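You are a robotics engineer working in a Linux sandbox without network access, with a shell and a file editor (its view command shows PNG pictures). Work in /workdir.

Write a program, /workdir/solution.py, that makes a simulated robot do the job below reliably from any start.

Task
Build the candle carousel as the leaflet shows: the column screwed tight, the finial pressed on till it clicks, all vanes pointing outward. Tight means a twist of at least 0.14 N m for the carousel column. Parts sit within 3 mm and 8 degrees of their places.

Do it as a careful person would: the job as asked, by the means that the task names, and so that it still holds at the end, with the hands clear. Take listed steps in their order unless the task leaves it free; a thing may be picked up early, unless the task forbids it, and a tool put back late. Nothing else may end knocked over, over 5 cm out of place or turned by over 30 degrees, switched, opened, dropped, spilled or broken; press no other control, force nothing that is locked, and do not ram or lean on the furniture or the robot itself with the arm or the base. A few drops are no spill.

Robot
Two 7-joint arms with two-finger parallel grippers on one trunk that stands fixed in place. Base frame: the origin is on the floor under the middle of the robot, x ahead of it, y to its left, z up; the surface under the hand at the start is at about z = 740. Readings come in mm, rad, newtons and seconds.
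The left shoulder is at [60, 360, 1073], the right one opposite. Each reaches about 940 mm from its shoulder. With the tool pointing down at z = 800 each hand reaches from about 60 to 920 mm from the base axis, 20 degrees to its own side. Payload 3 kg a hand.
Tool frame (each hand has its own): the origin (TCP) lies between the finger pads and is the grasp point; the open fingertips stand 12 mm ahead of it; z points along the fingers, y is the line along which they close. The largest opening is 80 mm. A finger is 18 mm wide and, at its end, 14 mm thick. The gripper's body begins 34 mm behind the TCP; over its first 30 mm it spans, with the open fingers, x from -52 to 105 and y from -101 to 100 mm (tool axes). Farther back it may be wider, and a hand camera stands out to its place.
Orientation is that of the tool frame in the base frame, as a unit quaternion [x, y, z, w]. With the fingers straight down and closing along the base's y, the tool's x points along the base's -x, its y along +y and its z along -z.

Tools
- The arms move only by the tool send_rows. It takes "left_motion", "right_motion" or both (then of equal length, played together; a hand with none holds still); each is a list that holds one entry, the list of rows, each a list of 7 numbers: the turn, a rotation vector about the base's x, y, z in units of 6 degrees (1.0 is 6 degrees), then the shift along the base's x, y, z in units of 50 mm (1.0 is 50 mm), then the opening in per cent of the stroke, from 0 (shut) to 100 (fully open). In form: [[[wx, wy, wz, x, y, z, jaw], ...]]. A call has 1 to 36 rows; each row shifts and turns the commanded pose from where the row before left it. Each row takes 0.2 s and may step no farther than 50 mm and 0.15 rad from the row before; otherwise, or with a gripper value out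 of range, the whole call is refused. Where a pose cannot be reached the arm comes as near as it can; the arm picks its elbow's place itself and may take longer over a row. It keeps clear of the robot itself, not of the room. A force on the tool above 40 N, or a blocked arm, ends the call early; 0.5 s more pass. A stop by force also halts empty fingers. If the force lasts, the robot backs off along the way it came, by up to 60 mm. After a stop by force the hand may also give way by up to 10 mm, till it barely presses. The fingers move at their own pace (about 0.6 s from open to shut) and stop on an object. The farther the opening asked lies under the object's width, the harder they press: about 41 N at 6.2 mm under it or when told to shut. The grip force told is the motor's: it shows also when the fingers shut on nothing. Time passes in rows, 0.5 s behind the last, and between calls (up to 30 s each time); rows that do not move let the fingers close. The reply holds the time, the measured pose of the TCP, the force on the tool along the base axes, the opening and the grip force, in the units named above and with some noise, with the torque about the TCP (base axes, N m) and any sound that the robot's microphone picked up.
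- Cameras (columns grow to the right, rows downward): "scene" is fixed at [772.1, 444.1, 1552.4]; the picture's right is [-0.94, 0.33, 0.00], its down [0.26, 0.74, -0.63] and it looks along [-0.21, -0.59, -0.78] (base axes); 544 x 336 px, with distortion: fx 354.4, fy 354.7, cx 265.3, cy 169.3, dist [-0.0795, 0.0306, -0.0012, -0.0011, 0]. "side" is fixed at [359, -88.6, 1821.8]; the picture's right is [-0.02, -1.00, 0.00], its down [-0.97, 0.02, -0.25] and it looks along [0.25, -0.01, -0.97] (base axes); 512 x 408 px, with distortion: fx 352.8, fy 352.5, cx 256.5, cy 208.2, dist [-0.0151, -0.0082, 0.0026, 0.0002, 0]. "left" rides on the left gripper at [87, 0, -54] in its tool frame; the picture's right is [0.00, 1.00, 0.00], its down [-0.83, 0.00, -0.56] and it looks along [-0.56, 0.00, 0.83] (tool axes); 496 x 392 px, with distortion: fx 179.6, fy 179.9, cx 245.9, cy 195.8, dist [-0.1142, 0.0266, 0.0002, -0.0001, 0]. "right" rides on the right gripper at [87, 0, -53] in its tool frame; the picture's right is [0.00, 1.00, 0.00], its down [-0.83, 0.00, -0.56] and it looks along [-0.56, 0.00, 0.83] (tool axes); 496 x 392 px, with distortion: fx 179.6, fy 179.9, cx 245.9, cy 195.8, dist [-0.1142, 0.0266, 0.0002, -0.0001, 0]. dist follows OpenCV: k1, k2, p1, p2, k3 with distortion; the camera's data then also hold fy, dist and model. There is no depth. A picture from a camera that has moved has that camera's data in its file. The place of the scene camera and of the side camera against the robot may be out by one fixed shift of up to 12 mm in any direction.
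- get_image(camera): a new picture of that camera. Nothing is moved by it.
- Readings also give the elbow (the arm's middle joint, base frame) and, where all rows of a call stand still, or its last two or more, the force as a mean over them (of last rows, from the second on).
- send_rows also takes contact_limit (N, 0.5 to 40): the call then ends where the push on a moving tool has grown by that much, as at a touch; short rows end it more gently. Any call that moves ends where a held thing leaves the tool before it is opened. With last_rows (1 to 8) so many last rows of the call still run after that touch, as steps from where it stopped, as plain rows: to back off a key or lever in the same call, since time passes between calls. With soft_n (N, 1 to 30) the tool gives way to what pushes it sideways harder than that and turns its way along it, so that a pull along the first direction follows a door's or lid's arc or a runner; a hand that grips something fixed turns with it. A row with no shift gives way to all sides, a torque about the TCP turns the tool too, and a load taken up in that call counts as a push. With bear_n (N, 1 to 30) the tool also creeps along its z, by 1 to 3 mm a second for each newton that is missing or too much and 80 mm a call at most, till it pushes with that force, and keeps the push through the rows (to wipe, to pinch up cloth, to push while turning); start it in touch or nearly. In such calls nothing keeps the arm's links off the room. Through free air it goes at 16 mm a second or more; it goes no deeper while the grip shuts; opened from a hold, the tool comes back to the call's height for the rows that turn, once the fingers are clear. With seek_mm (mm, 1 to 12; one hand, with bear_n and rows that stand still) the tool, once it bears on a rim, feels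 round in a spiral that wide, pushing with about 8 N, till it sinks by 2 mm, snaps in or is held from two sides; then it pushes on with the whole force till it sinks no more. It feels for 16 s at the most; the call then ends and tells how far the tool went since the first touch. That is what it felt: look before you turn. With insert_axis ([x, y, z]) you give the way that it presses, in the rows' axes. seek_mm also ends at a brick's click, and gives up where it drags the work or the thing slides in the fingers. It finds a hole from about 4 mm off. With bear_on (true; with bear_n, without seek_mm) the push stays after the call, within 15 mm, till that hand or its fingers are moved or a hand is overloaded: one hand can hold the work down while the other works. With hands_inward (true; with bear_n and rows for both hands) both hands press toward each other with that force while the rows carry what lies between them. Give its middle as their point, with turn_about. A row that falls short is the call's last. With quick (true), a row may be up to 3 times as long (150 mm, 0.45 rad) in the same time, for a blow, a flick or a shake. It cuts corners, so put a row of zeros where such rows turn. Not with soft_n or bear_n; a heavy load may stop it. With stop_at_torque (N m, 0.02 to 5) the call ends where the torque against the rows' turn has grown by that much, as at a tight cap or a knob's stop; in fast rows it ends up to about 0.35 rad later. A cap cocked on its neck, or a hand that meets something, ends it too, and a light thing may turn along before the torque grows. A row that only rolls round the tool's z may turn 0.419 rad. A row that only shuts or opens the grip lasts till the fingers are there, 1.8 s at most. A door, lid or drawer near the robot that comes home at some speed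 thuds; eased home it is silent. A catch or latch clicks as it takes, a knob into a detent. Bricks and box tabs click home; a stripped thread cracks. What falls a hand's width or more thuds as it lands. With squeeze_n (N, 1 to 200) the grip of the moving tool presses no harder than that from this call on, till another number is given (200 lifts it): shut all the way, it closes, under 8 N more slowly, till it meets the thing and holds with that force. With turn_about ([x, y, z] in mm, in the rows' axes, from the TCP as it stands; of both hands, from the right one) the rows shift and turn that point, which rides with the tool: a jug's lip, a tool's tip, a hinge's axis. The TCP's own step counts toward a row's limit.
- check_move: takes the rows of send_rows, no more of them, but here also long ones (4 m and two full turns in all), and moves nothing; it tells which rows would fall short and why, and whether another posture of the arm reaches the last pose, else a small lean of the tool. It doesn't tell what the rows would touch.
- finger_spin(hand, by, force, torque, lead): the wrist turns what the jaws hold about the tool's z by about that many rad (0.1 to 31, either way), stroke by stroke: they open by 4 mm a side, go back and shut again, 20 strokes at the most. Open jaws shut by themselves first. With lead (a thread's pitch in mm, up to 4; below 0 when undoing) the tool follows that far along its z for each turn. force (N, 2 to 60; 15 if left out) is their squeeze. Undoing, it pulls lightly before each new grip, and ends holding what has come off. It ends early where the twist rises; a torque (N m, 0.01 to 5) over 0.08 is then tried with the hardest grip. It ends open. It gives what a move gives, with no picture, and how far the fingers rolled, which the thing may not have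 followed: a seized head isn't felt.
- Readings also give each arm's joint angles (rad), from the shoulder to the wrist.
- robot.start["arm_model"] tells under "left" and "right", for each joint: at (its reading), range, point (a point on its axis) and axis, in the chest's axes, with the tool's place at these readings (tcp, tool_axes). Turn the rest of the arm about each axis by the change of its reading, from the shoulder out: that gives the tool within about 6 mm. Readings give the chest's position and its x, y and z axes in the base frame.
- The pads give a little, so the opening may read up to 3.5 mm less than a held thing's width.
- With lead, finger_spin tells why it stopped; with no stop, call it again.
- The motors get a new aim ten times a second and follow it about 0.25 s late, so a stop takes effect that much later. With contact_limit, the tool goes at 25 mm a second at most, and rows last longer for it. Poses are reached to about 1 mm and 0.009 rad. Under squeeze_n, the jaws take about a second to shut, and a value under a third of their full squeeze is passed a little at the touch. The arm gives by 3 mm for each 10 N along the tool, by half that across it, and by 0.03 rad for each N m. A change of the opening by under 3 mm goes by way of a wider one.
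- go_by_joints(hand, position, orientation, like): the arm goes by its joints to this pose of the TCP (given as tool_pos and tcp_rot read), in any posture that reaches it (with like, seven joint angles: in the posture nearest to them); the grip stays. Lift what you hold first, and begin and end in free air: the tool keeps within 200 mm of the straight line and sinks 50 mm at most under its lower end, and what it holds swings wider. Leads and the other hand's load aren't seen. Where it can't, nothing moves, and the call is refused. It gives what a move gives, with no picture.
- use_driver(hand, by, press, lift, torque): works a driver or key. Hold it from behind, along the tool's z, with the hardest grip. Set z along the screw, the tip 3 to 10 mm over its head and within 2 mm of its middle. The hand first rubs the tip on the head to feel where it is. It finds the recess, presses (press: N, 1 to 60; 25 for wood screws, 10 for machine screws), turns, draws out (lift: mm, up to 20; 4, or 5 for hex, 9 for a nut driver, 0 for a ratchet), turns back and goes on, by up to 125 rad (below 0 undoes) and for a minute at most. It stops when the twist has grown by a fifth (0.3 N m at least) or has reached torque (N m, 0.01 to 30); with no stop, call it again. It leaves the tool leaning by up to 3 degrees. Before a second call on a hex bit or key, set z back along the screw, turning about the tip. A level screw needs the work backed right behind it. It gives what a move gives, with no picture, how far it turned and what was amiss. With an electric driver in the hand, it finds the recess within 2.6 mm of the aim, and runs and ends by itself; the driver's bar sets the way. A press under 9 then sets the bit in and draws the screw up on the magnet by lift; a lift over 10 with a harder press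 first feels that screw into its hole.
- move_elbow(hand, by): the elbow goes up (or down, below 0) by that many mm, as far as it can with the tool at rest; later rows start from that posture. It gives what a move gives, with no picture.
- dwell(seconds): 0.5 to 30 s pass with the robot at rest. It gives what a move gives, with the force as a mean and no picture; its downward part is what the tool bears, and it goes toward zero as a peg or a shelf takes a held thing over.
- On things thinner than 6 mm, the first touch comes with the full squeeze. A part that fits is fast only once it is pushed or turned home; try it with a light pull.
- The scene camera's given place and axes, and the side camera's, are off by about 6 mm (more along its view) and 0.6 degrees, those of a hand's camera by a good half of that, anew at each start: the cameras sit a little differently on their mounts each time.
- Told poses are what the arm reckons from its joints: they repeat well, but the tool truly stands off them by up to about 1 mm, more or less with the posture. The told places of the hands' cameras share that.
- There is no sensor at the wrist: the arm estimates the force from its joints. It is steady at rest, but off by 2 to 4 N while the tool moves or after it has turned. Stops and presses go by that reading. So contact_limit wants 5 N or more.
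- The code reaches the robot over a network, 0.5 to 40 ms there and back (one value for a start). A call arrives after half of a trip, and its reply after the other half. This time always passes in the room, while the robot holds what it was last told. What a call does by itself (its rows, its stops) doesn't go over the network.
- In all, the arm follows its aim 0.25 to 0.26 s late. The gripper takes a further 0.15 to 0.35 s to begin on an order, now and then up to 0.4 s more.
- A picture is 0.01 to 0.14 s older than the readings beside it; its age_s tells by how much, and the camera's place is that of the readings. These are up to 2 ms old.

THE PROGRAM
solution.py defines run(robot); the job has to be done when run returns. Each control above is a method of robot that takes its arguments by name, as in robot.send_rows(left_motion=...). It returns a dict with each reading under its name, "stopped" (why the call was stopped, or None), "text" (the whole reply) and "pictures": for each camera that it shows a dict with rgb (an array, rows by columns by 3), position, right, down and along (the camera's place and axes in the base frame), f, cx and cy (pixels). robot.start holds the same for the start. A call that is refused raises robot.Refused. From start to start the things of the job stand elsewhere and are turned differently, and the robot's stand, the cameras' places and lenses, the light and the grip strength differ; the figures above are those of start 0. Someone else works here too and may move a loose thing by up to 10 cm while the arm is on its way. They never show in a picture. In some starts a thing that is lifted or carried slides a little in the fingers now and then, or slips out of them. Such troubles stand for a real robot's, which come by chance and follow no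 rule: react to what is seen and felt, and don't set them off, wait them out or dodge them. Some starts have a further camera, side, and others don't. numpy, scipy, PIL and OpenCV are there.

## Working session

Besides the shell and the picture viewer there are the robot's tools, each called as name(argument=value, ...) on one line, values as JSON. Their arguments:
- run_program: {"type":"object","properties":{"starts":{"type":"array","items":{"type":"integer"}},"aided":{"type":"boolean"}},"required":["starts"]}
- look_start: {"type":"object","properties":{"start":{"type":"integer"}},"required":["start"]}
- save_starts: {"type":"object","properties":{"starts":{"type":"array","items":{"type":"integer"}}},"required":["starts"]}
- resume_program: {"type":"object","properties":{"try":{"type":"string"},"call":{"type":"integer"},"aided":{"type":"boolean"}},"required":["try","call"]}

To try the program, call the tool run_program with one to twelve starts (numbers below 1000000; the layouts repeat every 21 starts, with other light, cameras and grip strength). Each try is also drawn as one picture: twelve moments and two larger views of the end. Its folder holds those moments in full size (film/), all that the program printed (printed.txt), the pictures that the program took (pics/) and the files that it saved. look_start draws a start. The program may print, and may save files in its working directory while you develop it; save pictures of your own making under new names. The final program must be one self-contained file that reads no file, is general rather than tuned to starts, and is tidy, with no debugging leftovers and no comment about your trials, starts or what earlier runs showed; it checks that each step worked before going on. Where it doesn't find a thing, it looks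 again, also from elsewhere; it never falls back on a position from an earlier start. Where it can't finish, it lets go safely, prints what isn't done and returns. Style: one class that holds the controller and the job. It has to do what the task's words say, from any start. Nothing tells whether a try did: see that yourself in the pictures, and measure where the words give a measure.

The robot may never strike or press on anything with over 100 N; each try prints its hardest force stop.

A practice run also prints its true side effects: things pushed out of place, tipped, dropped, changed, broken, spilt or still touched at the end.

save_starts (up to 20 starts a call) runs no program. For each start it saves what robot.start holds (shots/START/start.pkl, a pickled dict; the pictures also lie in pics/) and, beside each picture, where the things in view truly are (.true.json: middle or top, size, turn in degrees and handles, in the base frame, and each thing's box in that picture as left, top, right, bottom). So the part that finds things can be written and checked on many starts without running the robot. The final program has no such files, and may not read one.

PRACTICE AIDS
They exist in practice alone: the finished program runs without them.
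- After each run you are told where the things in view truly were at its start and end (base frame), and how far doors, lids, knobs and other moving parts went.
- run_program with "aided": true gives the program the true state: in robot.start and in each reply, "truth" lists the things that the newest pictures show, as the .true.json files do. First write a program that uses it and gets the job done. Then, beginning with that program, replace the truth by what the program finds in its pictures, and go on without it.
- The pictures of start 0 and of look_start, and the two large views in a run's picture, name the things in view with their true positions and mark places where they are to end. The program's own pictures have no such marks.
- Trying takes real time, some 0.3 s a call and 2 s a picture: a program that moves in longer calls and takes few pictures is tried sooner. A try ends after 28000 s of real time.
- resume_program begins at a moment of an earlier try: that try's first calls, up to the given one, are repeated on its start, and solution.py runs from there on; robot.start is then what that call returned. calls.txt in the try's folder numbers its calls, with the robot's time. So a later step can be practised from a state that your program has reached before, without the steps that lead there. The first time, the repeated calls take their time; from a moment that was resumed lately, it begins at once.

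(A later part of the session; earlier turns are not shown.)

```bash
cd /workdir && cat src/00_head* src/02_const* src/05_math* src/06_shapes*
```

```text
"""Build the candle carousel: holders, tealights, column, hub, finial, six vanes.

Lengths are in mm and angles in rad. A pose is a 4 x 4 matrix in the base frame.
"""
import functools
import itertools
from types import SimpleNamespace as Record

import cv2
import numpy as np
from scipy.optimize import least_squares
from scipy.sparse.csgraph import dijkstra
from scipy.spatial import ConvexHull, KDTree
from scipy.spatial.transform import Rotation

X, Y, Z = np.eye(3)
HANDS = ("left", "right")
deg = np.radians
inverse = np.linalg.inv


TABLE = 740.0
STILL = (np.zeros(3), np.zeros(3))
STRAIGHTEST_ELBOW = 0.6
REACH = 825.0
OTHER = {"left": "right", "right": "left"}
COMPASS = np.float32([np.cos(np.arange(10) * np.pi / 5), np.sin(np.arange(10) * np.pi / 5)])
PLAUSIBLE, SURE = 0.5, 0.7
GAMMA = 2.2

# How far a fit may move a pose: along x, y, z and about them.
FREE = [10, 10, 10, 0.3, 0.3, 0.3]
RESTING = [10, 10, 0.1, 0.002, 0.002, 0.3]
ROCKING = [10, 10, 0.15, 0.02, 0.02, 0.3]
HELD_DOWN = [1, 1, 0.3, 0.02, 0.02, 0.03]
UPRIGHT = [10, 10, 5, 0.002, 0.002, 0.3]

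# Views of the table: hand, the camera's x and y, and the way that it looks.
STATIONS = [("left", 450, 130, 0), ("left", 600, 420, -60), ("right", 450, -620, 0), ("right", 450, -370, 0),
            ("right", 450, -120, 0), ("right", 680, -60, -60), ("right", 700, -560, 45)]
PARKING = {"left": (400, 500, 1080), "right": (400, -580, 1080)}

# Heights above a part's seat: where it first can touch, below which it is in, and where the hand stops; and the push.
SEATS = {"holder": Record(entry=4, inside=2.2, stop=0, force=6),
         "tealight": Record(entry=11, inside=6.5, stop=3, force=6),
         "column": Record(entry=12, inside=8.5, stop=5.5, force=6),
         "hub": Record(entry=24, inside=12, stop=0, force=6),
         "finial": Record(entry=8, inside=2.5, stop=0, force=18),
         "vane": Record(entry=12, inside=7, stop=-1.5, force=6)}
PITCH = 1.5 / (2 * np.pi)
SETBACKS = 40

def unit(v):
    v = np.asarray(v, float)
    return v / np.maximum(np.linalg.norm(v, axis=-1, keepdims=True), 1e-12)


def norm(v):
    return np.linalg.norm(v, axis=-1)


def wrap(angle, period=2 * np.pi):
    return (angle + period / 2) % period - period / 2


def turn(vector):
    """The pose that only turns, by a rotation vector."""
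    pose = np.eye(4)
    pose[:3, :3] = cv2.Rodrigues(np.asarray(vector, float))[0]
    return pose


def shift(*vector):
    """The pose that only shifts."""
    pose = np.eye(4)
    pose[:3, 3] = np.ravel(vector)
    return pose


def frame(origin, z, y):
    """The pose at origin with the given z axis and its y axis as near to y as may be."""
    z = unit(z)
    x = unit(np.cross(y, z))
    pose = shift(origin)
    pose[:3, :3] = np.c_[x, np.cross(z, x), z]
    return pose


def apply(pose, points):
    return np.asarray(points, float) @ pose[:3, :3].T + pose[:3, 3]


def difference(start, end):
    """The shift and the rotation vector, in the base axes, that lead from start to end."""
    return end[:3, 3] - start[:3, 3], Rotation.from_matrix(end[:3, :3] @ start[:3, :3].T).as_rotvec()


def fingers_down(point, yaw=0.0, pitch=0.0):
    """A tool pose with the camera looking towards yaw; pitch swings the fingers the same way."""
    return shift(point) @ turn(Z * yaw) @ turn(Y * (np.pi - pitch))


def heading(vector):
    return np.arctan2(vector[1], vector[0])


def bearing(yaw):
    return np.array([np.cos(yaw), np.sin(yaw), 0.0])


def viewpoint(place, distance, yaw, elevation):
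    """The tool pose whose camera looks at a place from that far away."""
    tool = fingers_down(np.zeros(3), yaw, deg(55.75) - elevation)
    return shift(place - apply(tool @ CAMERA_MOUNT, distance * Z)) @ tool


def likeliest(misses):
    """The offset at which a hole is most likely met, given the offsets at which it wasn't."""
    grid = np.moveaxis(np.mgrid[-4:4.1:0.25, -4:4.1:0.25], 0, -1)
    chance = (1 + norm(grid / [1.6, 1.1]) ** 2) ** -2
    for miss in misses:
        chance *= 1 - 0.8 * np.exp(-norm((grid - miss) / [1.2, 0.9]) ** 4)
    return grid.reshape(-1, 2)[np.argmax(cv2.GaussianBlur(chance, (0, 0), 3))]


def in_work_area(points):
    """Whether points lie where this job's parts may be; farther left stand things that belong to other work."""
    return (np.abs(points[..., 0] - 630) < 400) & (points[..., 1] < 330)


def without(things, *some):
    return [thing for thing in things if all(thing is not one for one in some)]


# ---------------------------------------------------------------------- shapes

def box(x, y, z):
    return np.array(list(itertools.product(x, y, z)), float)


def lathe(*profile, sides=36):
    """The corners of a turned solid, from its (radius, height) pairs."""
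    return np.array([radius * bearing(yaw) + height * Z for radius, height in profile
                     for yaw in np.arange(sides) * 2 * np.pi / sides])


def thin(points, spacing):
    """One point for each cell of a grid."""
    return points[np.unique(np.round(points / spacing), axis=0, return_index=True)[1]]


def along(start, end, step):
    count = max(1, int(norm(end - start) / step))
    return start + (end - start) * ((np.arange(count) + 0.5) / count)[:, None]


def solid(corners, step=2.5):
    """A convex solid: its planes, points on its skin, and edges as (point, tangent, two normals)."""
    hull = ConvexHull(corners)
    normals, edges, skin = hull.equations[:, :3], [], [corners]
    for face, (triangle, neighbours) in enumerate(zip(hull.simplices, hull.neighbors)):
        for k, neighbour in enumerate(neighbours):
            start, end = corners[np.delete(triangle, k)]
            if neighbour > face and normals[face] @ normals[neighbour] < 0.9999:
                edges += [(point, unit(end - start), normals[face], normals[neighbour])
                          for point in along(start, end, step)]
        a, b, c = corners[triangle]
        skin += [along(point, c, step) for point in along(a, b, step)]
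    edges = np.array(edges)
    middle = (corners.min(0) + corners.max(0)) / 2
    return Record(corners=corners, planes=thin(hull.equations, 1e-3), edges=edges, middle=middle,
                  radius=norm(corners - middle).max(), skin=thin(np.vstack([edges[:, 0], *skin]), 1.4 * step))


def engraving(corners, step=2.0):
    """The edges of an opening in a face that looks up."""
    return np.array([(point, unit(end - start), Z, Z) for start, end in zip(corners, np.roll(corners, 1, 0))
                     for point in along(start, end, step)])


def grasps(role, tip, approach, closing, width, play=8, spins=1, sides=(1,), leans=(0,), cost=0.0):
    """Ways to hold a thing, as tool poses in its frame, with the fingertips as deep as tip."""
    return [Record(role=role, width=width, opening=width + 2 * play, family=(role, cost, side, lean, *approach),
                   cost=cost + abs(lean) / 15,
                   pose=turn(Z * spin * 2 * np.pi / spins) @ frame(tip, approach, side * np.array(closing))
                   @ shift(10 * np.sin(deg(lean)), 0, -9 * abs(np.sin(deg(lean)))) @ turn(Y * deg(lean)) @ shift(0, 0, -12))
            for spin, side, lean in itertools.product(range(spins), sides, leans)]


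def from_above(depth, width, play=8):
    return grasps("top", depth * Z, -Z, Y, width, play, spins=24, leans=(0, -7, 7, -14, 14, -22, 22, -32, 32))


def from_beside(height, width):
    return grasps("side", (-width / 2 + 2, 0, height), -X, Y, width, spins=24, sides=(1, -1), leans=(0, -20, 20), cost=2)


def vane_grasps():
    """By the post's top, by the blade's tip, and by the post's two ends where the vane lies on its side."""
    found = grasps("top", 26.5 * Z, -Z, Y, 12, play=7, leans=(0, 10, 20, 30, -10, -20, -30))
    found += grasps("blade", apply(BLADE, 44 * X), -X, BLADE[:3, 2], 2, play=8, sides=(1, -1))
    for rest, (depth, shallow), (play, narrow) in itertools.product(VANE_RESTS[:2], [(4, 0), (2, 1)], [(7, 0), (3, 1)]):
        found += grasps("ends", 20 * Z - depth * rest[2, :3], -rest[2, :3], Z, 40, play, sides=(1, -1),
                        leans=(0, -10, 10, -15, 15, -20, 20, -26, 26, -32, 32, -45, 45), cost=shallow + narrow)
    return found


def pinches(pose, random, count=4000):
    """Chance grasps of a vane at a pose, good enough to lift it out of a tight place; it may turn as the fingers shut."""
    found, down = [], -pose[2, :3]
    for pinch in random.integers(len(PINCHES), size=count):
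        point, line, limit, cost = PINCHES[pinch]
        twist, roll, lean, aside = random.uniform(-1, 1, 4) * [limit, 12, 50, 3]
        depth, play = random.uniform([2.5, 2.5], [6, 7])
        closing = apply(turn(down * deg(twist)), line * random.choice([-1, 1])) + np.tan(deg(roll)) * down
        approach = np.cross(closing, np.cross(down, closing))
        tip = point + depth * down + aside * unit(np.cross(down, closing))
        tool = grasps("pinch", tip, approach, closing, 0, leans=[lean])[0].pose
        skin = apply(inverse(tool), VANE.skin)
        between = skin[(np.abs(skin[:, 0]) < 11) & (skin[:, 2] < 14), 1]
        if len(between) > 20 and np.ptp(between) < 76:
            found.append(Record(role="pinch", width=np.ptp(between), opening=min(80, np.ptp(between) + 2 * play),
                                pose=tool @ shift(0, (between.min() + between.max()) / 2, 0),
                                cost=cost + (abs(twist) + abs(roll)) / 10 + abs(lean) / 20 + (13 - play - depth) / 4))
    return found


def shape(name, tint, solids, tinted=None, marks=(), fold=0, rests=(np.eye(4),), holds=(), contrast=None):
    """A kind of thing. It looks the same fold times in a turn about its z (0: always)."""
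    tinted = range(len(solids)) if tinted is None else tinted
    groups = [part.edges for part in solids] + list(marks)
    owner = np.concatenate([np.full(len(edges), i) for i, edges in enumerate(groups)])
    corners = np.vstack([part.corners for part in solids])
    coloured = np.vstack([solids[i].corners for i in tinted])
    size = norm(np.ptp(coloured, axis=0))
    return Record(name=name, tint=tint, solids=solids, edges=np.concatenate(groups), owner=owner,
                  tinted=np.isin(owner, tinted), corners=corners, core=spread(coloured, 26), size=size,
                  middle=(coloured.min(0) + coloured.max(0)) / 2, fold=fold, rests=rests,
                  grasps=holds, contrast=contrast or tint, skin=np.vstack([part.skin for part in solids]))


def spread(points, count):
    """So many of the points, as far from each other as may be."""
    chosen, gap = [], norm(points - points.mean(0))
    for _ in range(min(count, len(points))):
        chosen.append(points[np.argmax(gap)])
        gap = norm(points[:, None] - np.array(chosen)).min(1)
    return np.array(chosen)


BASE_TOP = 24.0
RECESSES = [turn(Z * deg(120 * k)) @ shift(58, 0, BASE_TOP - 4) for k in range(3)]
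SLOTS = [turn(Z * deg(60 * k)) @ shift(32, 0, 2) for k in range(6)]
BLADE = shift(0, 0, 24) @ turn(X * deg(35))
BLADE_OUTLINE = (6, 4), (51.1, 15), (55.2, 15.9), (59.3, 14.3), (64.8, 7), (67.7, 2.7)

# Where a vane can be pinched: a point, the closing line, by how many degrees that may be missed, and a cost.
PINCHES = [(20 * Z, Z, 25, 0), (39 * Z, X, 45, 0), (4 * Z, X, 45, 0.3), (33 * Z, Y, 20, 0), (24 * Z + 30 * X, X, 6, 0.8),
           (24 * Z + 28 * X, Z, 50, 1.5), (24 * Z + 52 * X, Z, 50, 2), (24 * Z + 52 * X, BLADE[:3, 2], 20, 0.5)]
VANE_RESTS = [shift(0, 0, 7) @ turn(Y * deg(-7)) @ turn(X * deg(90 * side)) for side in (-1, 1)] + [shift(0, 0, 5)]

BASE = shape("base", "brown", [solid(lathe((92, 0), (92, BASE_TOP), sides=96), 5),
                               solid(lathe((4, BASE_TOP), (4, 36), sides=8))],
             tinted=[0], marks=[engraving(apply(place, lathe((23, 4)))) for place in RECESSES], fold=3)
HOLDER = shape("holder", "red", [solid(lathe((22, 0), (22, 12.8)))], marks=[engraving(lathe((20.2, 12.8)))],
               holds=from_above(5, 44))
TEALIGHT = shape("tealight", "white", [solid(lathe((19, 0), (19, 18.2))), solid(lathe((18.9, 18.4), (18.9, 18.5)))],
                 tinted=[1], holds=from_above(7, 38), contrast="light")
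COLUMN = shape("column", "pale", [solid(lathe(*profile, sides=20)) for profile in (
    [(18, 0), (19, 7), (16.8, 15), (11, 22)], [(11, 22), (11, 82)],
    [(11, 82), (13.7, 85), (13.7, 113), (7, 119)], [(2.9, 119), (2.9, 141)])], tinted=[0, 1, 2],
               holds=from_above(100, 27) + from_beside(98, 27))
HUB = shape("hub", "pale", [solid(lathe((42.5, 0), (42.5, 14), sides=60)), solid(lathe((9, 14), (9, 36), sides=20)),
                            solid(lathe((3, 36), (3, 44), sides=10))],
            marks=[engraving(apply(place, box([-5.4, 5.4], [-3.9, 3.9], [12])[[0, 1, 3, 2]])) for place in SLOTS],
            fold=6, holds=from_above(20, 18))
FINIAL = shape("finial", "red", [solid(lathe((9.2, 0), (9.2, 10), sides=20)),
                                 solid(lathe((9.2, 10), (10.7, 12.6), (9.8, 21), (7.2, 27.6), (1, 37), sides=20))],
               holds=from_above(7, 21) + from_beside(17, 21))
VANE = shape("vane", "blue", [solid(box([-4.6, 4.6], [-3.5, 3.5], [0, 12]), 2), solid(box([-6.8, 6.8], [-5.8, 5.8], [12, 39.9]), 2),
                              solid(apply(BLADE, np.vstack([box([x], [-y, y], [-1, 1]) for x, y in BLADE_OUTLINE])), 2)],
             fold=1, rests=VANE_RESTS, holds=vane_grasps())
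RACK = shape("rack", "pale", [solid(box([-100, 100], [-70, 70], [0, 17]), 5)], fold=2)

FINISHED = shape("carousel", "blue", [solid(lathe((104, 145), (104, 185)), 8), solid(lathe((20, 0), (12, 215)), 5),
                                      solid(lathe((80, 0), (80, 42)), 5)])

SHEET = shift(0, 0, 3) @ turn(Y * deg(-60))
LEAFLET = shape("leaflet", "white", [solid(np.vstack([apply(SHEET, box([0, 297], [-210, 210], [0])),
                                                      box([-2, 210], [-210, 210], [0])]), 6)], fold=1)
WALL = box([180], np.arange(-800, 800, 20), np.arange(0, 500, 20))

# What is printed on the sheet, as ellipses: the middle, the half axes and the darkness.
PRINTS = np.array([(281, 64, 10, 135, 0.6), (217, 132, 31, 47, 1), (216, -1, 26, 40, 0.5), (215, -134, 25, 39, 0.45),
                   (114, 132, 16, 25, 0.45), (115, -1, 16, 24, 0.45), (104, -134, 10, 23, 0.25),
                   (57, 132, 12, 20, 0.5), (26, 132, 14, 20, 0.45), (69, -1, 14, 24, 0.8), (29, -1, 18, 28, 1),
                   (45, -134, 36, 36, 1)])

CAMERA_MOUNT = shift(86.65, 0, -53.55) @ turn(Z * deg(90)) @ turn(X * deg(-34.25))


def gripper(opening):
    """The hand as boxes (low corner, high corner) in the tool frame; the camera's come last."""
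    boxes = []
    for side in (-1, 1):
        boxes.append([[-9, side * opening / 2, -10], [9, side * (opening / 2 + 14), 12]])
        boxes.append([[-10.5, side * (opening / 2 + 2), -34], [10.5, side * (opening / 2 + 27), -10]])
    boxes += [[[-31, -102, -100], [31, 102, -34]], [[-53, -40, -100], [-30, 40, -36]],
              [[-50, -50, -200], [50, 50, -100]],
              [[30, -12, -105], [75, 12, -55]], [[64, -20, -80], [106, 20, -34]]]
    return np.sort(boxes, axis=1)


def gripper_skin(opening):
    return np.vstack([box(*(np.linspace(low, high, int((high - low) / 9) + 2) for low, high in part.T))
                      for part in gripper(opening)])


def gaps(tool, opening, points, load=None, floor=TABLE):
    """The room left round the fingers and the load, and round the hand's body; the floor counts only when touched."""
    boxes = gripper(opening)
    if load is not None:
        boxes = np.concatenate([boxes, load])
    local = apply(inverse(tool), points[norm(points - apply(tool, -50 * Z)) < 220])
    room = np.maximum(boxes[:, None, 0] - local, local - boxes[:, None, 1]).max(2).min(1, initial=99)
    room[4:9] -= 3
    height = tool[2, 3] + np.sum(np.min(boxes * tool[2, :3], 1), 1) - floor - 1.5
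    height[4:9] -= 3.2
    room = np.where(height < 0, np.minimum(room, height), room)
    return np.delete(room, np.s_[4:9]).min(), room[4:9].min()


def fitting(kind, hold, width, role, margin=1.5):
    """The plain grasps of a role that leave room for a hand which has this hold already."""
    other = apply(hold, gripper_skin(width + 14))
    return [grasp for grasp in kind.grasps if grasp.role == role and grasp.cost == 0
            and min(gaps(grasp.pose, grasp.opening, other, floor=-np.inf)) > margin]


def stands_in_hand(hold):
    """Whether a vane is held by its post's top so that the hand will clear the finial and the other vanes."""
    lean = np.arctan2(-hold[0, 2], -hold[2, 2])
    return deg(-5) < lean < deg(24) and hold[1, 1] > 0.99 and 36.5 < hold[2, 3] < 45 and abs(hold[0, 3]) < 5


def apart(kind, one, other):
    """How far two poses of a thing differ, a turn that doesn't show left aside."""
    points = kind.core if kind.fold == 1 else np.array([kind.middle - Z * kind.size / 2, kind.middle + Z * kind.size / 2])
    return norm(apply(one, points) - apply(other, points)).max()
```

```bash
cd /workdir && cat src/07_optics* src/10_motion* src/30_plan*
```

```text
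# ---------------------------------------------------------------------- optics

def project(view, points):
    """The pixels of points in the base frame; what the lens can't show goes far outside."""
    local = (points - view.pose[:3, 3]) @ view.pose[:3, :3]
    depth = np.maximum(local[..., 2], 1.0)
    x, y = local[..., 0] / depth, local[..., 1] / depth
    k1, k2, p1, p2, k3 = view.dist
    r2 = np.minimum(x * x + y * y, 6.0)
    radial = 1 + r2 * (k1 + r2 * (k2 + r2 * k3))
    return np.stack([x * radial + 2 * p1 * x * y + p2 * (r2 + 2 * x * x),
                     y * radial + 2 * p2 * x * y + p1 * (r2 + 2 * y * y)], -1) * view.focal + view.centre


def onto_level(view, pixels, height):
    """Where the rays through the pixels meet a level plane."""
    lens = np.array([[view.focal[0], 0, view.centre[0]], [0, view.focal[1], view.centre[1]], [0, 0, 1]])
    flat = cv2.undistortPoints(np.float32(pixels)[:, None], lens, np.array(view.dist))[:, 0]
    rays = np.c_[flat, np.ones(len(flat))] @ view.pose[:3, :3].T
    return view.pose[:3, 3] + rays * ((height - view.pose[2, 3]) / np.minimum(rays[:, 2:], -1e-3))


def sample(image, pixels, outside=0.0, method=cv2.INTER_LINEAR):
    flat = np.float32(np.clip(pixels, -99, 9999)).reshape(-1, 2)
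    padded = np.resize(flat, (len(flat) // 1000 + 1, 1000, 2))
    values = cv2.remap(image, padded, None, method, borderValue=(outside,) * 3)
    return values.reshape(-1, *image.shape[2:])[:len(flat)].reshape(*pixels.shape[:-1], *image.shape[2:])


def ramp(value, low, high):
    return np.clip((value - low) / (high - low), 0, 1).astype(np.float32)


def tints(rgb):
    """How far each pixel has each colour, judged against the grey of the table."""
    log = np.log(cv2.GaussianBlur(rgb, (0, 0), 0.6) + 0.025)
    chroma = log[..., :2] - log[..., 1:]
    some = chroma[:320:4, ::4].reshape(-1, 2)
    grey = np.array([0.1, 0.09])
    for tolerance in (0.25, 0.15, 0.08, 0.08):
        grey = np.median(np.vstack([grey, some[norm(some - grey) < tolerance]]), axis=0)
    a, b = np.moveaxis(chroma - grey, -1, 0)
    light = log.mean(2)
    neutral = 1 - ramp(np.hypot(a, b), 0.12, 0.2)
    weight = neutral * (np.arange(len(rgb)) < 320)[:, None]
    for _ in range(3):
        total, count = (cv2.GaussianBlur(cv2.resize(layer, None, fx=0.125, fy=0.125, interpolation=cv2.INTER_AREA), (0, 0), 6)
                        for layer in (weight * light, weight))
        glow = light - cv2.resize(total / (count + 1e-9), light.shape[::-1])
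        weight = weight * (1.02 - ramp(np.abs(glow), 0.1, 0.25))
    return {"blue": ramp(0.15 * ramp(-glow, 0.4, 1.0) - b, 0.08, 0.28), "red": ramp(a - 2 * np.abs(b), 0.1, 0.35),
            "pale": ramp(b, 0.09, 0.2) * ramp(b - 1.2 * a, -0.05, 0.05) * ramp(a, -0.05, 0.02),
            "brown": ramp(np.minimum(a, 1.5 * b), 0.06, 0.16) * ramp(1.6 * a - b, -0.05, 0.1),
            "white": neutral * ramp(glow, 0.06, 0.22), "table": neutral * ramp(glow, -1.2, -0.8),
            "light": 4 * light - 3 * ramp(np.hypot(a, b), 0.4, 0.6)}


def screened(eye, points, part, grow):
    """Which points a convex solid hides from the eye; all in the solid's frame."""
    rays = points - eye
    nearest = np.clip(rays @ (part.middle - eye) / np.sum(rays * rays, 1), 0, 1)
    hidden = norm(eye + nearest[:, None] * rays - part.middle) < part.radius + grow
    if hidden.any():
        height = part.planes[:, :3] @ eye + part.planes[:, 3] - grow
        slope = rays[hidden] @ part.planes[:, :3].T
        crossing = -height / np.where(np.abs(slope) < 1e-9, 1e-9, slope)
        enter, leave = np.where(slope < 0, crossing, 0).max(1), np.where(slope >= 0, crossing, 1).min(1)
        hidden[hidden] = np.maximum(enter, 0) < np.minimum(leave, 1)
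    return hidden


def strongest_edges(view, edges, reach, tint):
    """Search along the normals: the offset of the best edge, and its contrast."""
    pixels, normals, outline = edges.pixels, edges.normals, edges.outline
    steps = np.arange(-reach - 2, reach + 2.01, 0.25)
    path = pixels[:, None] + steps[:, None] * normals[:, None]
    sideways = (normals[:, ::-1] * [-1, 1])[:, None]
    profile = sum(sample(view.rgb, path + k * sideways, method=cv2.INTER_CUBIC) for k in (-1, 0, 1)) / 3
    slope = norm(profile[:, 6:] - profile[:, :-6])
    colour = sample(view.tints[tint], path)
    fading = np.where(outline[:, None], ramp(colour[:, :-16] - colour[:, 16:], 0, 1), 0)
    rows = np.arange(len(pixels))
    best = np.argmax(slope[:, 5:-5] * (0.2 + fading), 1) + 5
    light, middle, around = np.abs(profile) ** GAMMA, best, np.arange(-5, 6)
    for _ in range(2):
        taps = np.clip(np.round(middle), 5, slope.shape[1] - 6).astype(int)[:, None] + around
        window = norm(light[rows[:, None], taps + 6] - light[rows[:, None], taps])
        window = np.maximum(window - 0.4 * window.max(1, keepdims=True), 0)
        middle = taps[:, 5] + window @ around / (window.sum(1) + 1e-9)
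    return steps[3] + 0.25 * middle, slope[rows, best] / (profile.mean((1, 2)) + 0.05)


class Carousel:
    """The controller of both arms and the job that they do.

    A step that goes wrong raises RuntimeError; the job then frees the hands, looks again and goes on.
    """

    def __init__(self, robot):
        self.robot = robot
        self.now = robot.start
        self.model = robot.start["arm_model"]
        self.aim = {hand: self.pose(hand) for hand in HANDS}
        self.jaw = {hand: 80.0 for hand in HANDS}
        self.camera = {hand: CAMERA_MOUNT for hand in HANDS}
        self.held = {hand: None for hand in HANDS}
        self.busy = {hand: False for hand in HANDS}
        self.random = np.random.default_rng(0)
        self.sounds = ""
        self.things = []
        self.places = []
        self.clutter = np.zeros((0, 3))
        self.table = np.zeros((0, 3))
        self.base = Record(kind=BASE, thing=None, on=None)
        self.tight = False
        self.streak = 0

    # ---------------------------------------------------------------- readings

    def pose(self, hand):
        pose = shift(self.now[hand + "_tool_pos"])
        pose[:3, :3] = Rotation.from_quat(self.now[hand + "_tcp_rot"]).as_matrix()
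        return pose

    def joints(self, hand):
        return np.array(self.now[hand + "_joint angles"])

    def opening(self, hand):
        return self.now[hand + "_opening"]

    def twist(self, hand):
        """The torque on the tool about its own axis."""
        return self.now[hand + "_wrist_torque"] @ self.pose(hand)[:3, 2]

    def call(self, control, **arguments):
        reply = getattr(self.robot, control)(**arguments)
        self.now = {**self.now, **reply}
        self.sounds += str(reply.get("heard") or "")
        for hand, thing in self.held.items():
            if thing:
                thing.pose = self.pose(hand) @ inverse(thing.hold)
        return reply

    def move(self, control, hand, reached, /, **arguments):
        """Make a call that moves a hand; returns whether it ended at the touch or twist that was asked for."""
        stopped = self.call(control, **arguments)["stopped"]
        self.aim[hand] = self.pose(hand) if stopped else reached
        if stopped and "left the tool" in stopped and self.held[hand]:
            raise RuntimeError(f"the {self.lose(hand).kind.name} slipped out")
        if stopped and "asked" not in stopped:
            raise RuntimeError(f"the {hand} hand was stopped: {stopped}")
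        return bool(stopped)

    # -------------------------------------------------------------- kinematics

    def forward(self, hand, joints):
        """The tool pose, and a point on each joint's axis with that axis."""
        model = self.model[hand]
        pose = shift(self.now["chest position"])
        points, axes = np.empty((7, 3)), np.empty((7, 3))
        for i, (point, axis, at) in enumerate(zip(model["point"], model["axis"], model["at"])):
            points[i], axes[i] = apply(pose, point), pose[:3, :3] @ axis
            step = turn(np.multiply(axis, joints[i] - at))
            step[:3, 3] = point - step[:3, :3] @ point
            pose = pose @ step
        tool = shift(model["tcp"])
        tool[:3, :3] = np.transpose(model["tool_axes"])
        return pose @ tool, points, axes

    def shoulder(self, hand):
        return np.add(self.now["chest position"], self.model[hand]["point"][0])

    def solve(self, hand, goal, seed, relax=False):
        """Joint angles near the seed that reach the goal, or None. With relax they shun their limits."""
        low, high = np.transpose(self.model[hand]["range"]) + [[0.1], [-0.1]]
        low[3] = STRAIGHTEST_ELBOW
        joints = np.clip(seed, low, high)
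        for step in range(40):
            pose, points, axes = self.forward(hand, joints)
            move, rotation = difference(pose, goal)
            error = np.r_[move / 400, rotation]
            easing = relax and step < 15
            if norm(error) < 1e-3 and not easing:
                return joints
            jacobian = np.c_[np.cross(axes, pose[:3, 3] - points) / 400, axes].T
            pseudo = jacobian.T @ np.linalg.inv(jacobian @ jacobian.T + 1e-3 * np.eye(6))
            change = pseudo @ error
            if easing:
                push = np.maximum(0, low + 0.4 - joints) - np.maximum(0, joints - high + 0.4)
                wish = push - 0.3 * joints * [0, 0, 1, 0, 0.3, 0, 0]
                change += wish - pseudo @ jacobian @ wish
            joints = np.clip(joints + change * min(1, 0.5 / np.abs(change).max()), low, high)
        return None

    def strain(self, hand, joints):
        """How awkward a posture is, and how far from the present one."""
        low, high = np.transpose(self.model[hand]["range"])
        low[3], low[5] = STRAIGHTEST_ELBOW - 0.25, 0.0
        cramp = np.maximum(0, 0.5 - np.minimum(joints - low, high - joints))
        return 3 * cramp.sum() + 0.5 * abs(joints[2]) + 0.1 * abs(joints[4]) + 0.1 * np.abs(joints - self.joints(hand)).max()

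    def postures(self, hand, goal):
        """Joint angles that reach the goal, the most comfortable first."""
        offset = apply(goal, -200 * Z) - self.shoulder(hand)
        swing = heading(offset) * self.model[hand]["axis"][0][2]
        found = [self.solve(hand, goal, np.array([swing, 0.1, 0, 2.0, 0, 1.1, wrist]), relax=True) for wrist in (-2.4, 0.8)]
        return sorted((joints for joints in found if joints is not None), key=lambda joints: self.strain(hand, joints))

    # ------------------------------------------------------------------ motion

    def rows(self, hand, rows, **options):
        """Play rows of (rotation vector, shift) at the hand's present jaw order."""
        motion = [[*map(float, np.r_[rotation / deg(6), move / 50]), self.jaw[hand] / 0.8] for rotation, move in rows]
        reached = self.aim[hand].copy()
        for rotation, move in rows:
            reached[:3, :3] = turn(rotation)[:3, :3] @ reached[:3, :3]
            reached[:3, 3] += move
        return self.move("send_rows", hand, reached, **{hand + "_motion": [motion]}, **options)

    def line(self, hand, goal, speed=150, **options):
        """Move in a straight line; returns whether a touch ended the move."""
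        move, rotation = difference(self.aim[hand], goal)
        count = int(max(1, np.ceil(norm(move) / (speed * 0.2)), np.ceil(norm(rotation) / 0.1)))
        return any(self.rows(hand, [(rotation / count, move / count)] * min(36, count - first), **options)
                   for first in range(0, count, 36))

    def settle(self, hand, goal, speed=60):
        """Move in a straight line, and then take out what the arm stays off its goal."""
        self.line(hand, goal, speed)
        for _ in range(6):
            move, rotation = difference(self.pose(hand), goal)
            if norm(move[:2]) < 0.5 or norm(move) > 3:
                break
            self.rows(hand, [(0.7 * rotation, 0.7 * move)])
            self.aim[hand] = goal

    def grip(self, hand, opening, squeeze=200):
        self.jaw[hand] = float(opening)
        self.rows(hand, [STILL] * 3, squeeze_n=squeeze)

    def swing(self, hand, goal, joints):
        """Go by the joints, in halves where the way is long, bent or refused; False if even a short way is refused."""
        line = np.linspace(self.aim[hand][:3, 3], goal[:3, 3], 30)
        postures = np.linspace(self.joints(hand), joints, 9)
        poses = [self.forward(hand, posture)[0] for posture in postures]
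        sweep = np.abs(postures[-1] - postures[0]).max()
        if sweep < 2.8 and all(norm(line - pose[:3, 3]).min() < 150 and pose[2, 3] > line[:, 2].min() - 35 for pose in poses):
            try:
                self.move("go_by_joints", hand, goal, position=goal[:3, 3].tolist(), like=joints.tolist(),
                          orientation=Rotation.from_matrix(goal[:3, :3]).as_quat().tolist(), hand=hand)
                return True
            except self.robot.Refused:
                if sweep < 0.3:
                    return False
        return self.swing(hand, poses[4], postures[4]) and self.swing(hand, goal, joints)

    # ---------------------------------------------------------------- planning

    def obstacles(self, hand, *ignored, alone=False):
        """Points on all that a hand must keep off; the other hand is among them unless alone."""
        points = [apply(thing.pose, thing.kind.skin) for thing in without(self.things, self.held[hand], *ignored)]
        points += [apply(leaflet.pose, WALL) for leaflet in self.loose(LEAFLET)]
        if not alone:
            points.append(apply(self.pose(OTHER[hand]), gripper_skin(self.opening(OTHER[hand]))))
        return np.vstack(points + [self.clutter])

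    def load(self, hand):
        """What the hand holds, as boxes in the tool frame."""
        if not self.held[hand]:
            return None
        parts = [apply(inverse(self.held[hand].hold), part.corners) for part in self.held[hand].kind.solids]
        return np.array([[corners.min(0), corners.max(0)] for corners in parts])

    def arm_gap(self, hand, joints, points):
        """The room left round the forearm and the wrist."""
        tool, pivots, axes = self.forward(hand, joints)
        forearm = np.linspace(pivots[3], pivots[4], 7)[2:, None] + np.outer([-55, 0, 55], axes[5])
        centres = np.vstack([forearm.reshape(-1, 3), apply(tool, [-200 * Z, -235 * Z])])
        points = points[points[:, 2] > centres[:, 2].min() - 100]
        return min(norm(points[:, None] - centres).min(initial=200), centres[:, 2].min() - TABLE) - 58

    def choose(self, hand, options, points, further=None, margin=0):
        """The best option whose tool pose the hand can reach from its hover without touching anything, or None.

        further(option) gives what an option costs later on, or None where it leads nowhere. After setbacks in a row
        the costs are blurred, so that the same choice isn't made again.
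        """
        def guess(option):
            blur = 0.2 * np.clip(self.streak - 1, 0, 4) * self.random.normal()
            return option.cost + blur + 0.15 * norm(difference(self.aim[hand], option.tool)[1])

        near = [option for option in options if max(norm(apply(pose, -207 * Z) - self.shoulder(hand))
                                                    for pose in (option.tool, option.hover)) < REACH]
        best, successes = None, 0
        for cost, option in sorted(((guess(option), option) for option in near), key=lambda pair: pair[0]):
            if best and (cost + 0.3 > best.total or successes > 7):
                break
            if min(gaps(option.tool, option.opening, points)) < 0:
                continue
            fingers, body = np.min([gaps(pose, option.opening, points)
                                    for pose in np.linspace(option.tool, option.hover, 3)], 0)
            cost += 0.25 * max(0, 4 - fingers) + 0.08 * max(0, 15 - body)
            if fingers < 0 or body < margin or (best and cost + 0.3 > best.total):
                continue
            for joints in self.postures(hand, option.tool):
                hovering = self.solve(hand, option.hover, joints)
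                if hovering is not None and min(self.arm_gap(hand, posture, points) for posture in (joints, hovering)) > 0:
                    later = further(option) if further else 0
                    if later is not None:
                        total = cost + later + self.strain(hand, joints)
                        successes += 1
                        if not best or total < best.total:
                            best = Record(**vars(option), joints=hovering, posture=joints, total=total)
                    break
        return best

    def detours(self, hand, pose, posture, floor):
        """Stops above and beside a tool pose, each with its joint angles."""
        inward = heading(self.shoulder(hand) - pose[:3, 3])
        asides = [0 * Z, -70 * pose[:3, 2], -160 * pose[:3, 2]] + [90 * bearing(inward + deg(90 * k)) for k in range(4)]
        for aside, height in itertools.product(asides, {0, max(0, floor - pose[2, 3]), 40, 90, 150, 220, 300}):
            stop = shift(aside + height * Z) @ pose
            if norm(aside) + height > 10 and stop[2, 3] < 1200 and (joints := self.solve(hand, stop, posture)) is not None:
                yield stop, joints

    def route(self, hand, goal, joints, floor, margin):
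        """The stops of a short clear way by the joints to a goal, or None. It rather keeps above floor."""
        points, load = self.obstacles(hand), self.load(hand)
        stops = [(self.aim[hand], self.joints(hand)), (goal, joints)]

        def room(posture):
            tool = self.forward(hand, posture)[0]
            return tool[:3, 3], min(*gaps(tool, self.opening(hand), points, load, TABLE + 10),
                                    self.arm_gap(hand, posture, points))

        def free(posture):
            point, gap = room(posture)
            return gap > min(margin, *(spare - 1.5 + margin * norm(point - place) / 100 for place, spare in tight))

        def clear(start, end):
            count = np.abs(end[1] - start[1]).max() / 0.05 + norm(end[0][:3, 3] - start[0][:3, 3]) / 20
            return all(map(free, self.random.permutation(np.linspace(start[1], end[1], int(count) + 2))))

        tight = [room(posture) for _, posture in stops]
        home = fingers_down(PARKING[hand])
        extra = [stop for end in stops for stop in self.detours(hand, *end, floor)] + [(home, self.postures(hand, home)[0])]
        stops += [stop for stop in extra if free(stop[1])]
        places, postures = np.array([pose[:3, 3] for pose, _ in stops]), np.array([posture for _, posture in stops])
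        ways, swings = places[:, None] - places, np.abs(postures[:, None] - postures).max(2)
        sweeps = np.clip(norm(ways[..., :2]) / 100 + np.maximum(0, swings - 0.8), 0, 3)
        costs = 1 + swings / 2 + norm(ways) / 300 + sweeps * np.maximum(0, floor - np.minimum.outer(*[places[:, 2]] * 2)) / 25
        passed = set()
        for _ in range(300):
            following = dijkstra(costs, indices=1, return_predecessors=True)[1]
            path = [0]
            while path[-1] not in (1, -9999):
                path.append(following[path[-1]])
            if path[-1] != 1:
                break
            for one, other in zip(path, path[1:]):
                if (one, other) not in passed and not clear(stops[one], stops[other]):
                    costs[one, other] = costs[other, one] = np.inf
                    costs[[stop for stop in (one, other) if stop > 1]] += 0.2
                    break
                passed.add((one, other))
            else:
                return [stops[stop] for stop in path[1:]]
        return None

    def travel(self, hand, goal, joints, floor=TABLE + 75):
        """Go round all that is known to a goal; where no way is found or the robot refuses it, try another."""
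        for higher, margin in ((0, 15), (90, 8), (200, 3)):
            if norm(goal[:3, 3] - self.aim[hand][:3, 3]) < 2 and np.abs(joints - self.joints(hand)).max() < 0.05:
                return
            stops = self.route(hand, goal, joints, floor + higher, margin)
            if stops and all(self.swing(hand, *stop) for stop in stops):
                return
        raise RuntimeError(f"the {hand} hand has no clear way")

    def is_parked(self, hand):
        return norm(self.aim[hand][:3, 3] - PARKING[hand]) < 20

    def park(self, hand):
        if not self.is_parked(hand):
            goal = fingers_down(PARKING[hand])
            self.travel(hand, goal, self.postures(hand, goal)[0])

    def free_spots(self):
        """A few roomy places on the table that both hands reach, away from the carousel: (cost, point)."""
        spots = self.table[(self.table[:, 0] > 370) & (self.table[:, 0] < 720)]
        known = [apply(thing.pose, thing.kind.skin) for thing in without(self.things, *self.held.values())]
        room = KDTree(np.vstack(known + [self.clutter])[:, :2]).query(spots[:, :2])[0]
        far = np.max([norm(spots[:, :2] - self.shoulder(hand)[:2]) for hand in HANDS], 0)
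        costs = (np.maximum(0, 85 - room) / 15 + np.maximum(0, far - 660) / 60
                 + np.maximum(0, 290 - norm(spots - self.base.thing.pose[:3, 3])) / 60 + (room < 45) * 99)
        found = []
        while len(found) < 5 and costs.min() < 99:
            found.append((costs.min(), spots[np.argmin(costs)]))
            costs[norm(spots - found[-1][1]) < 70] = 99
        return found
```

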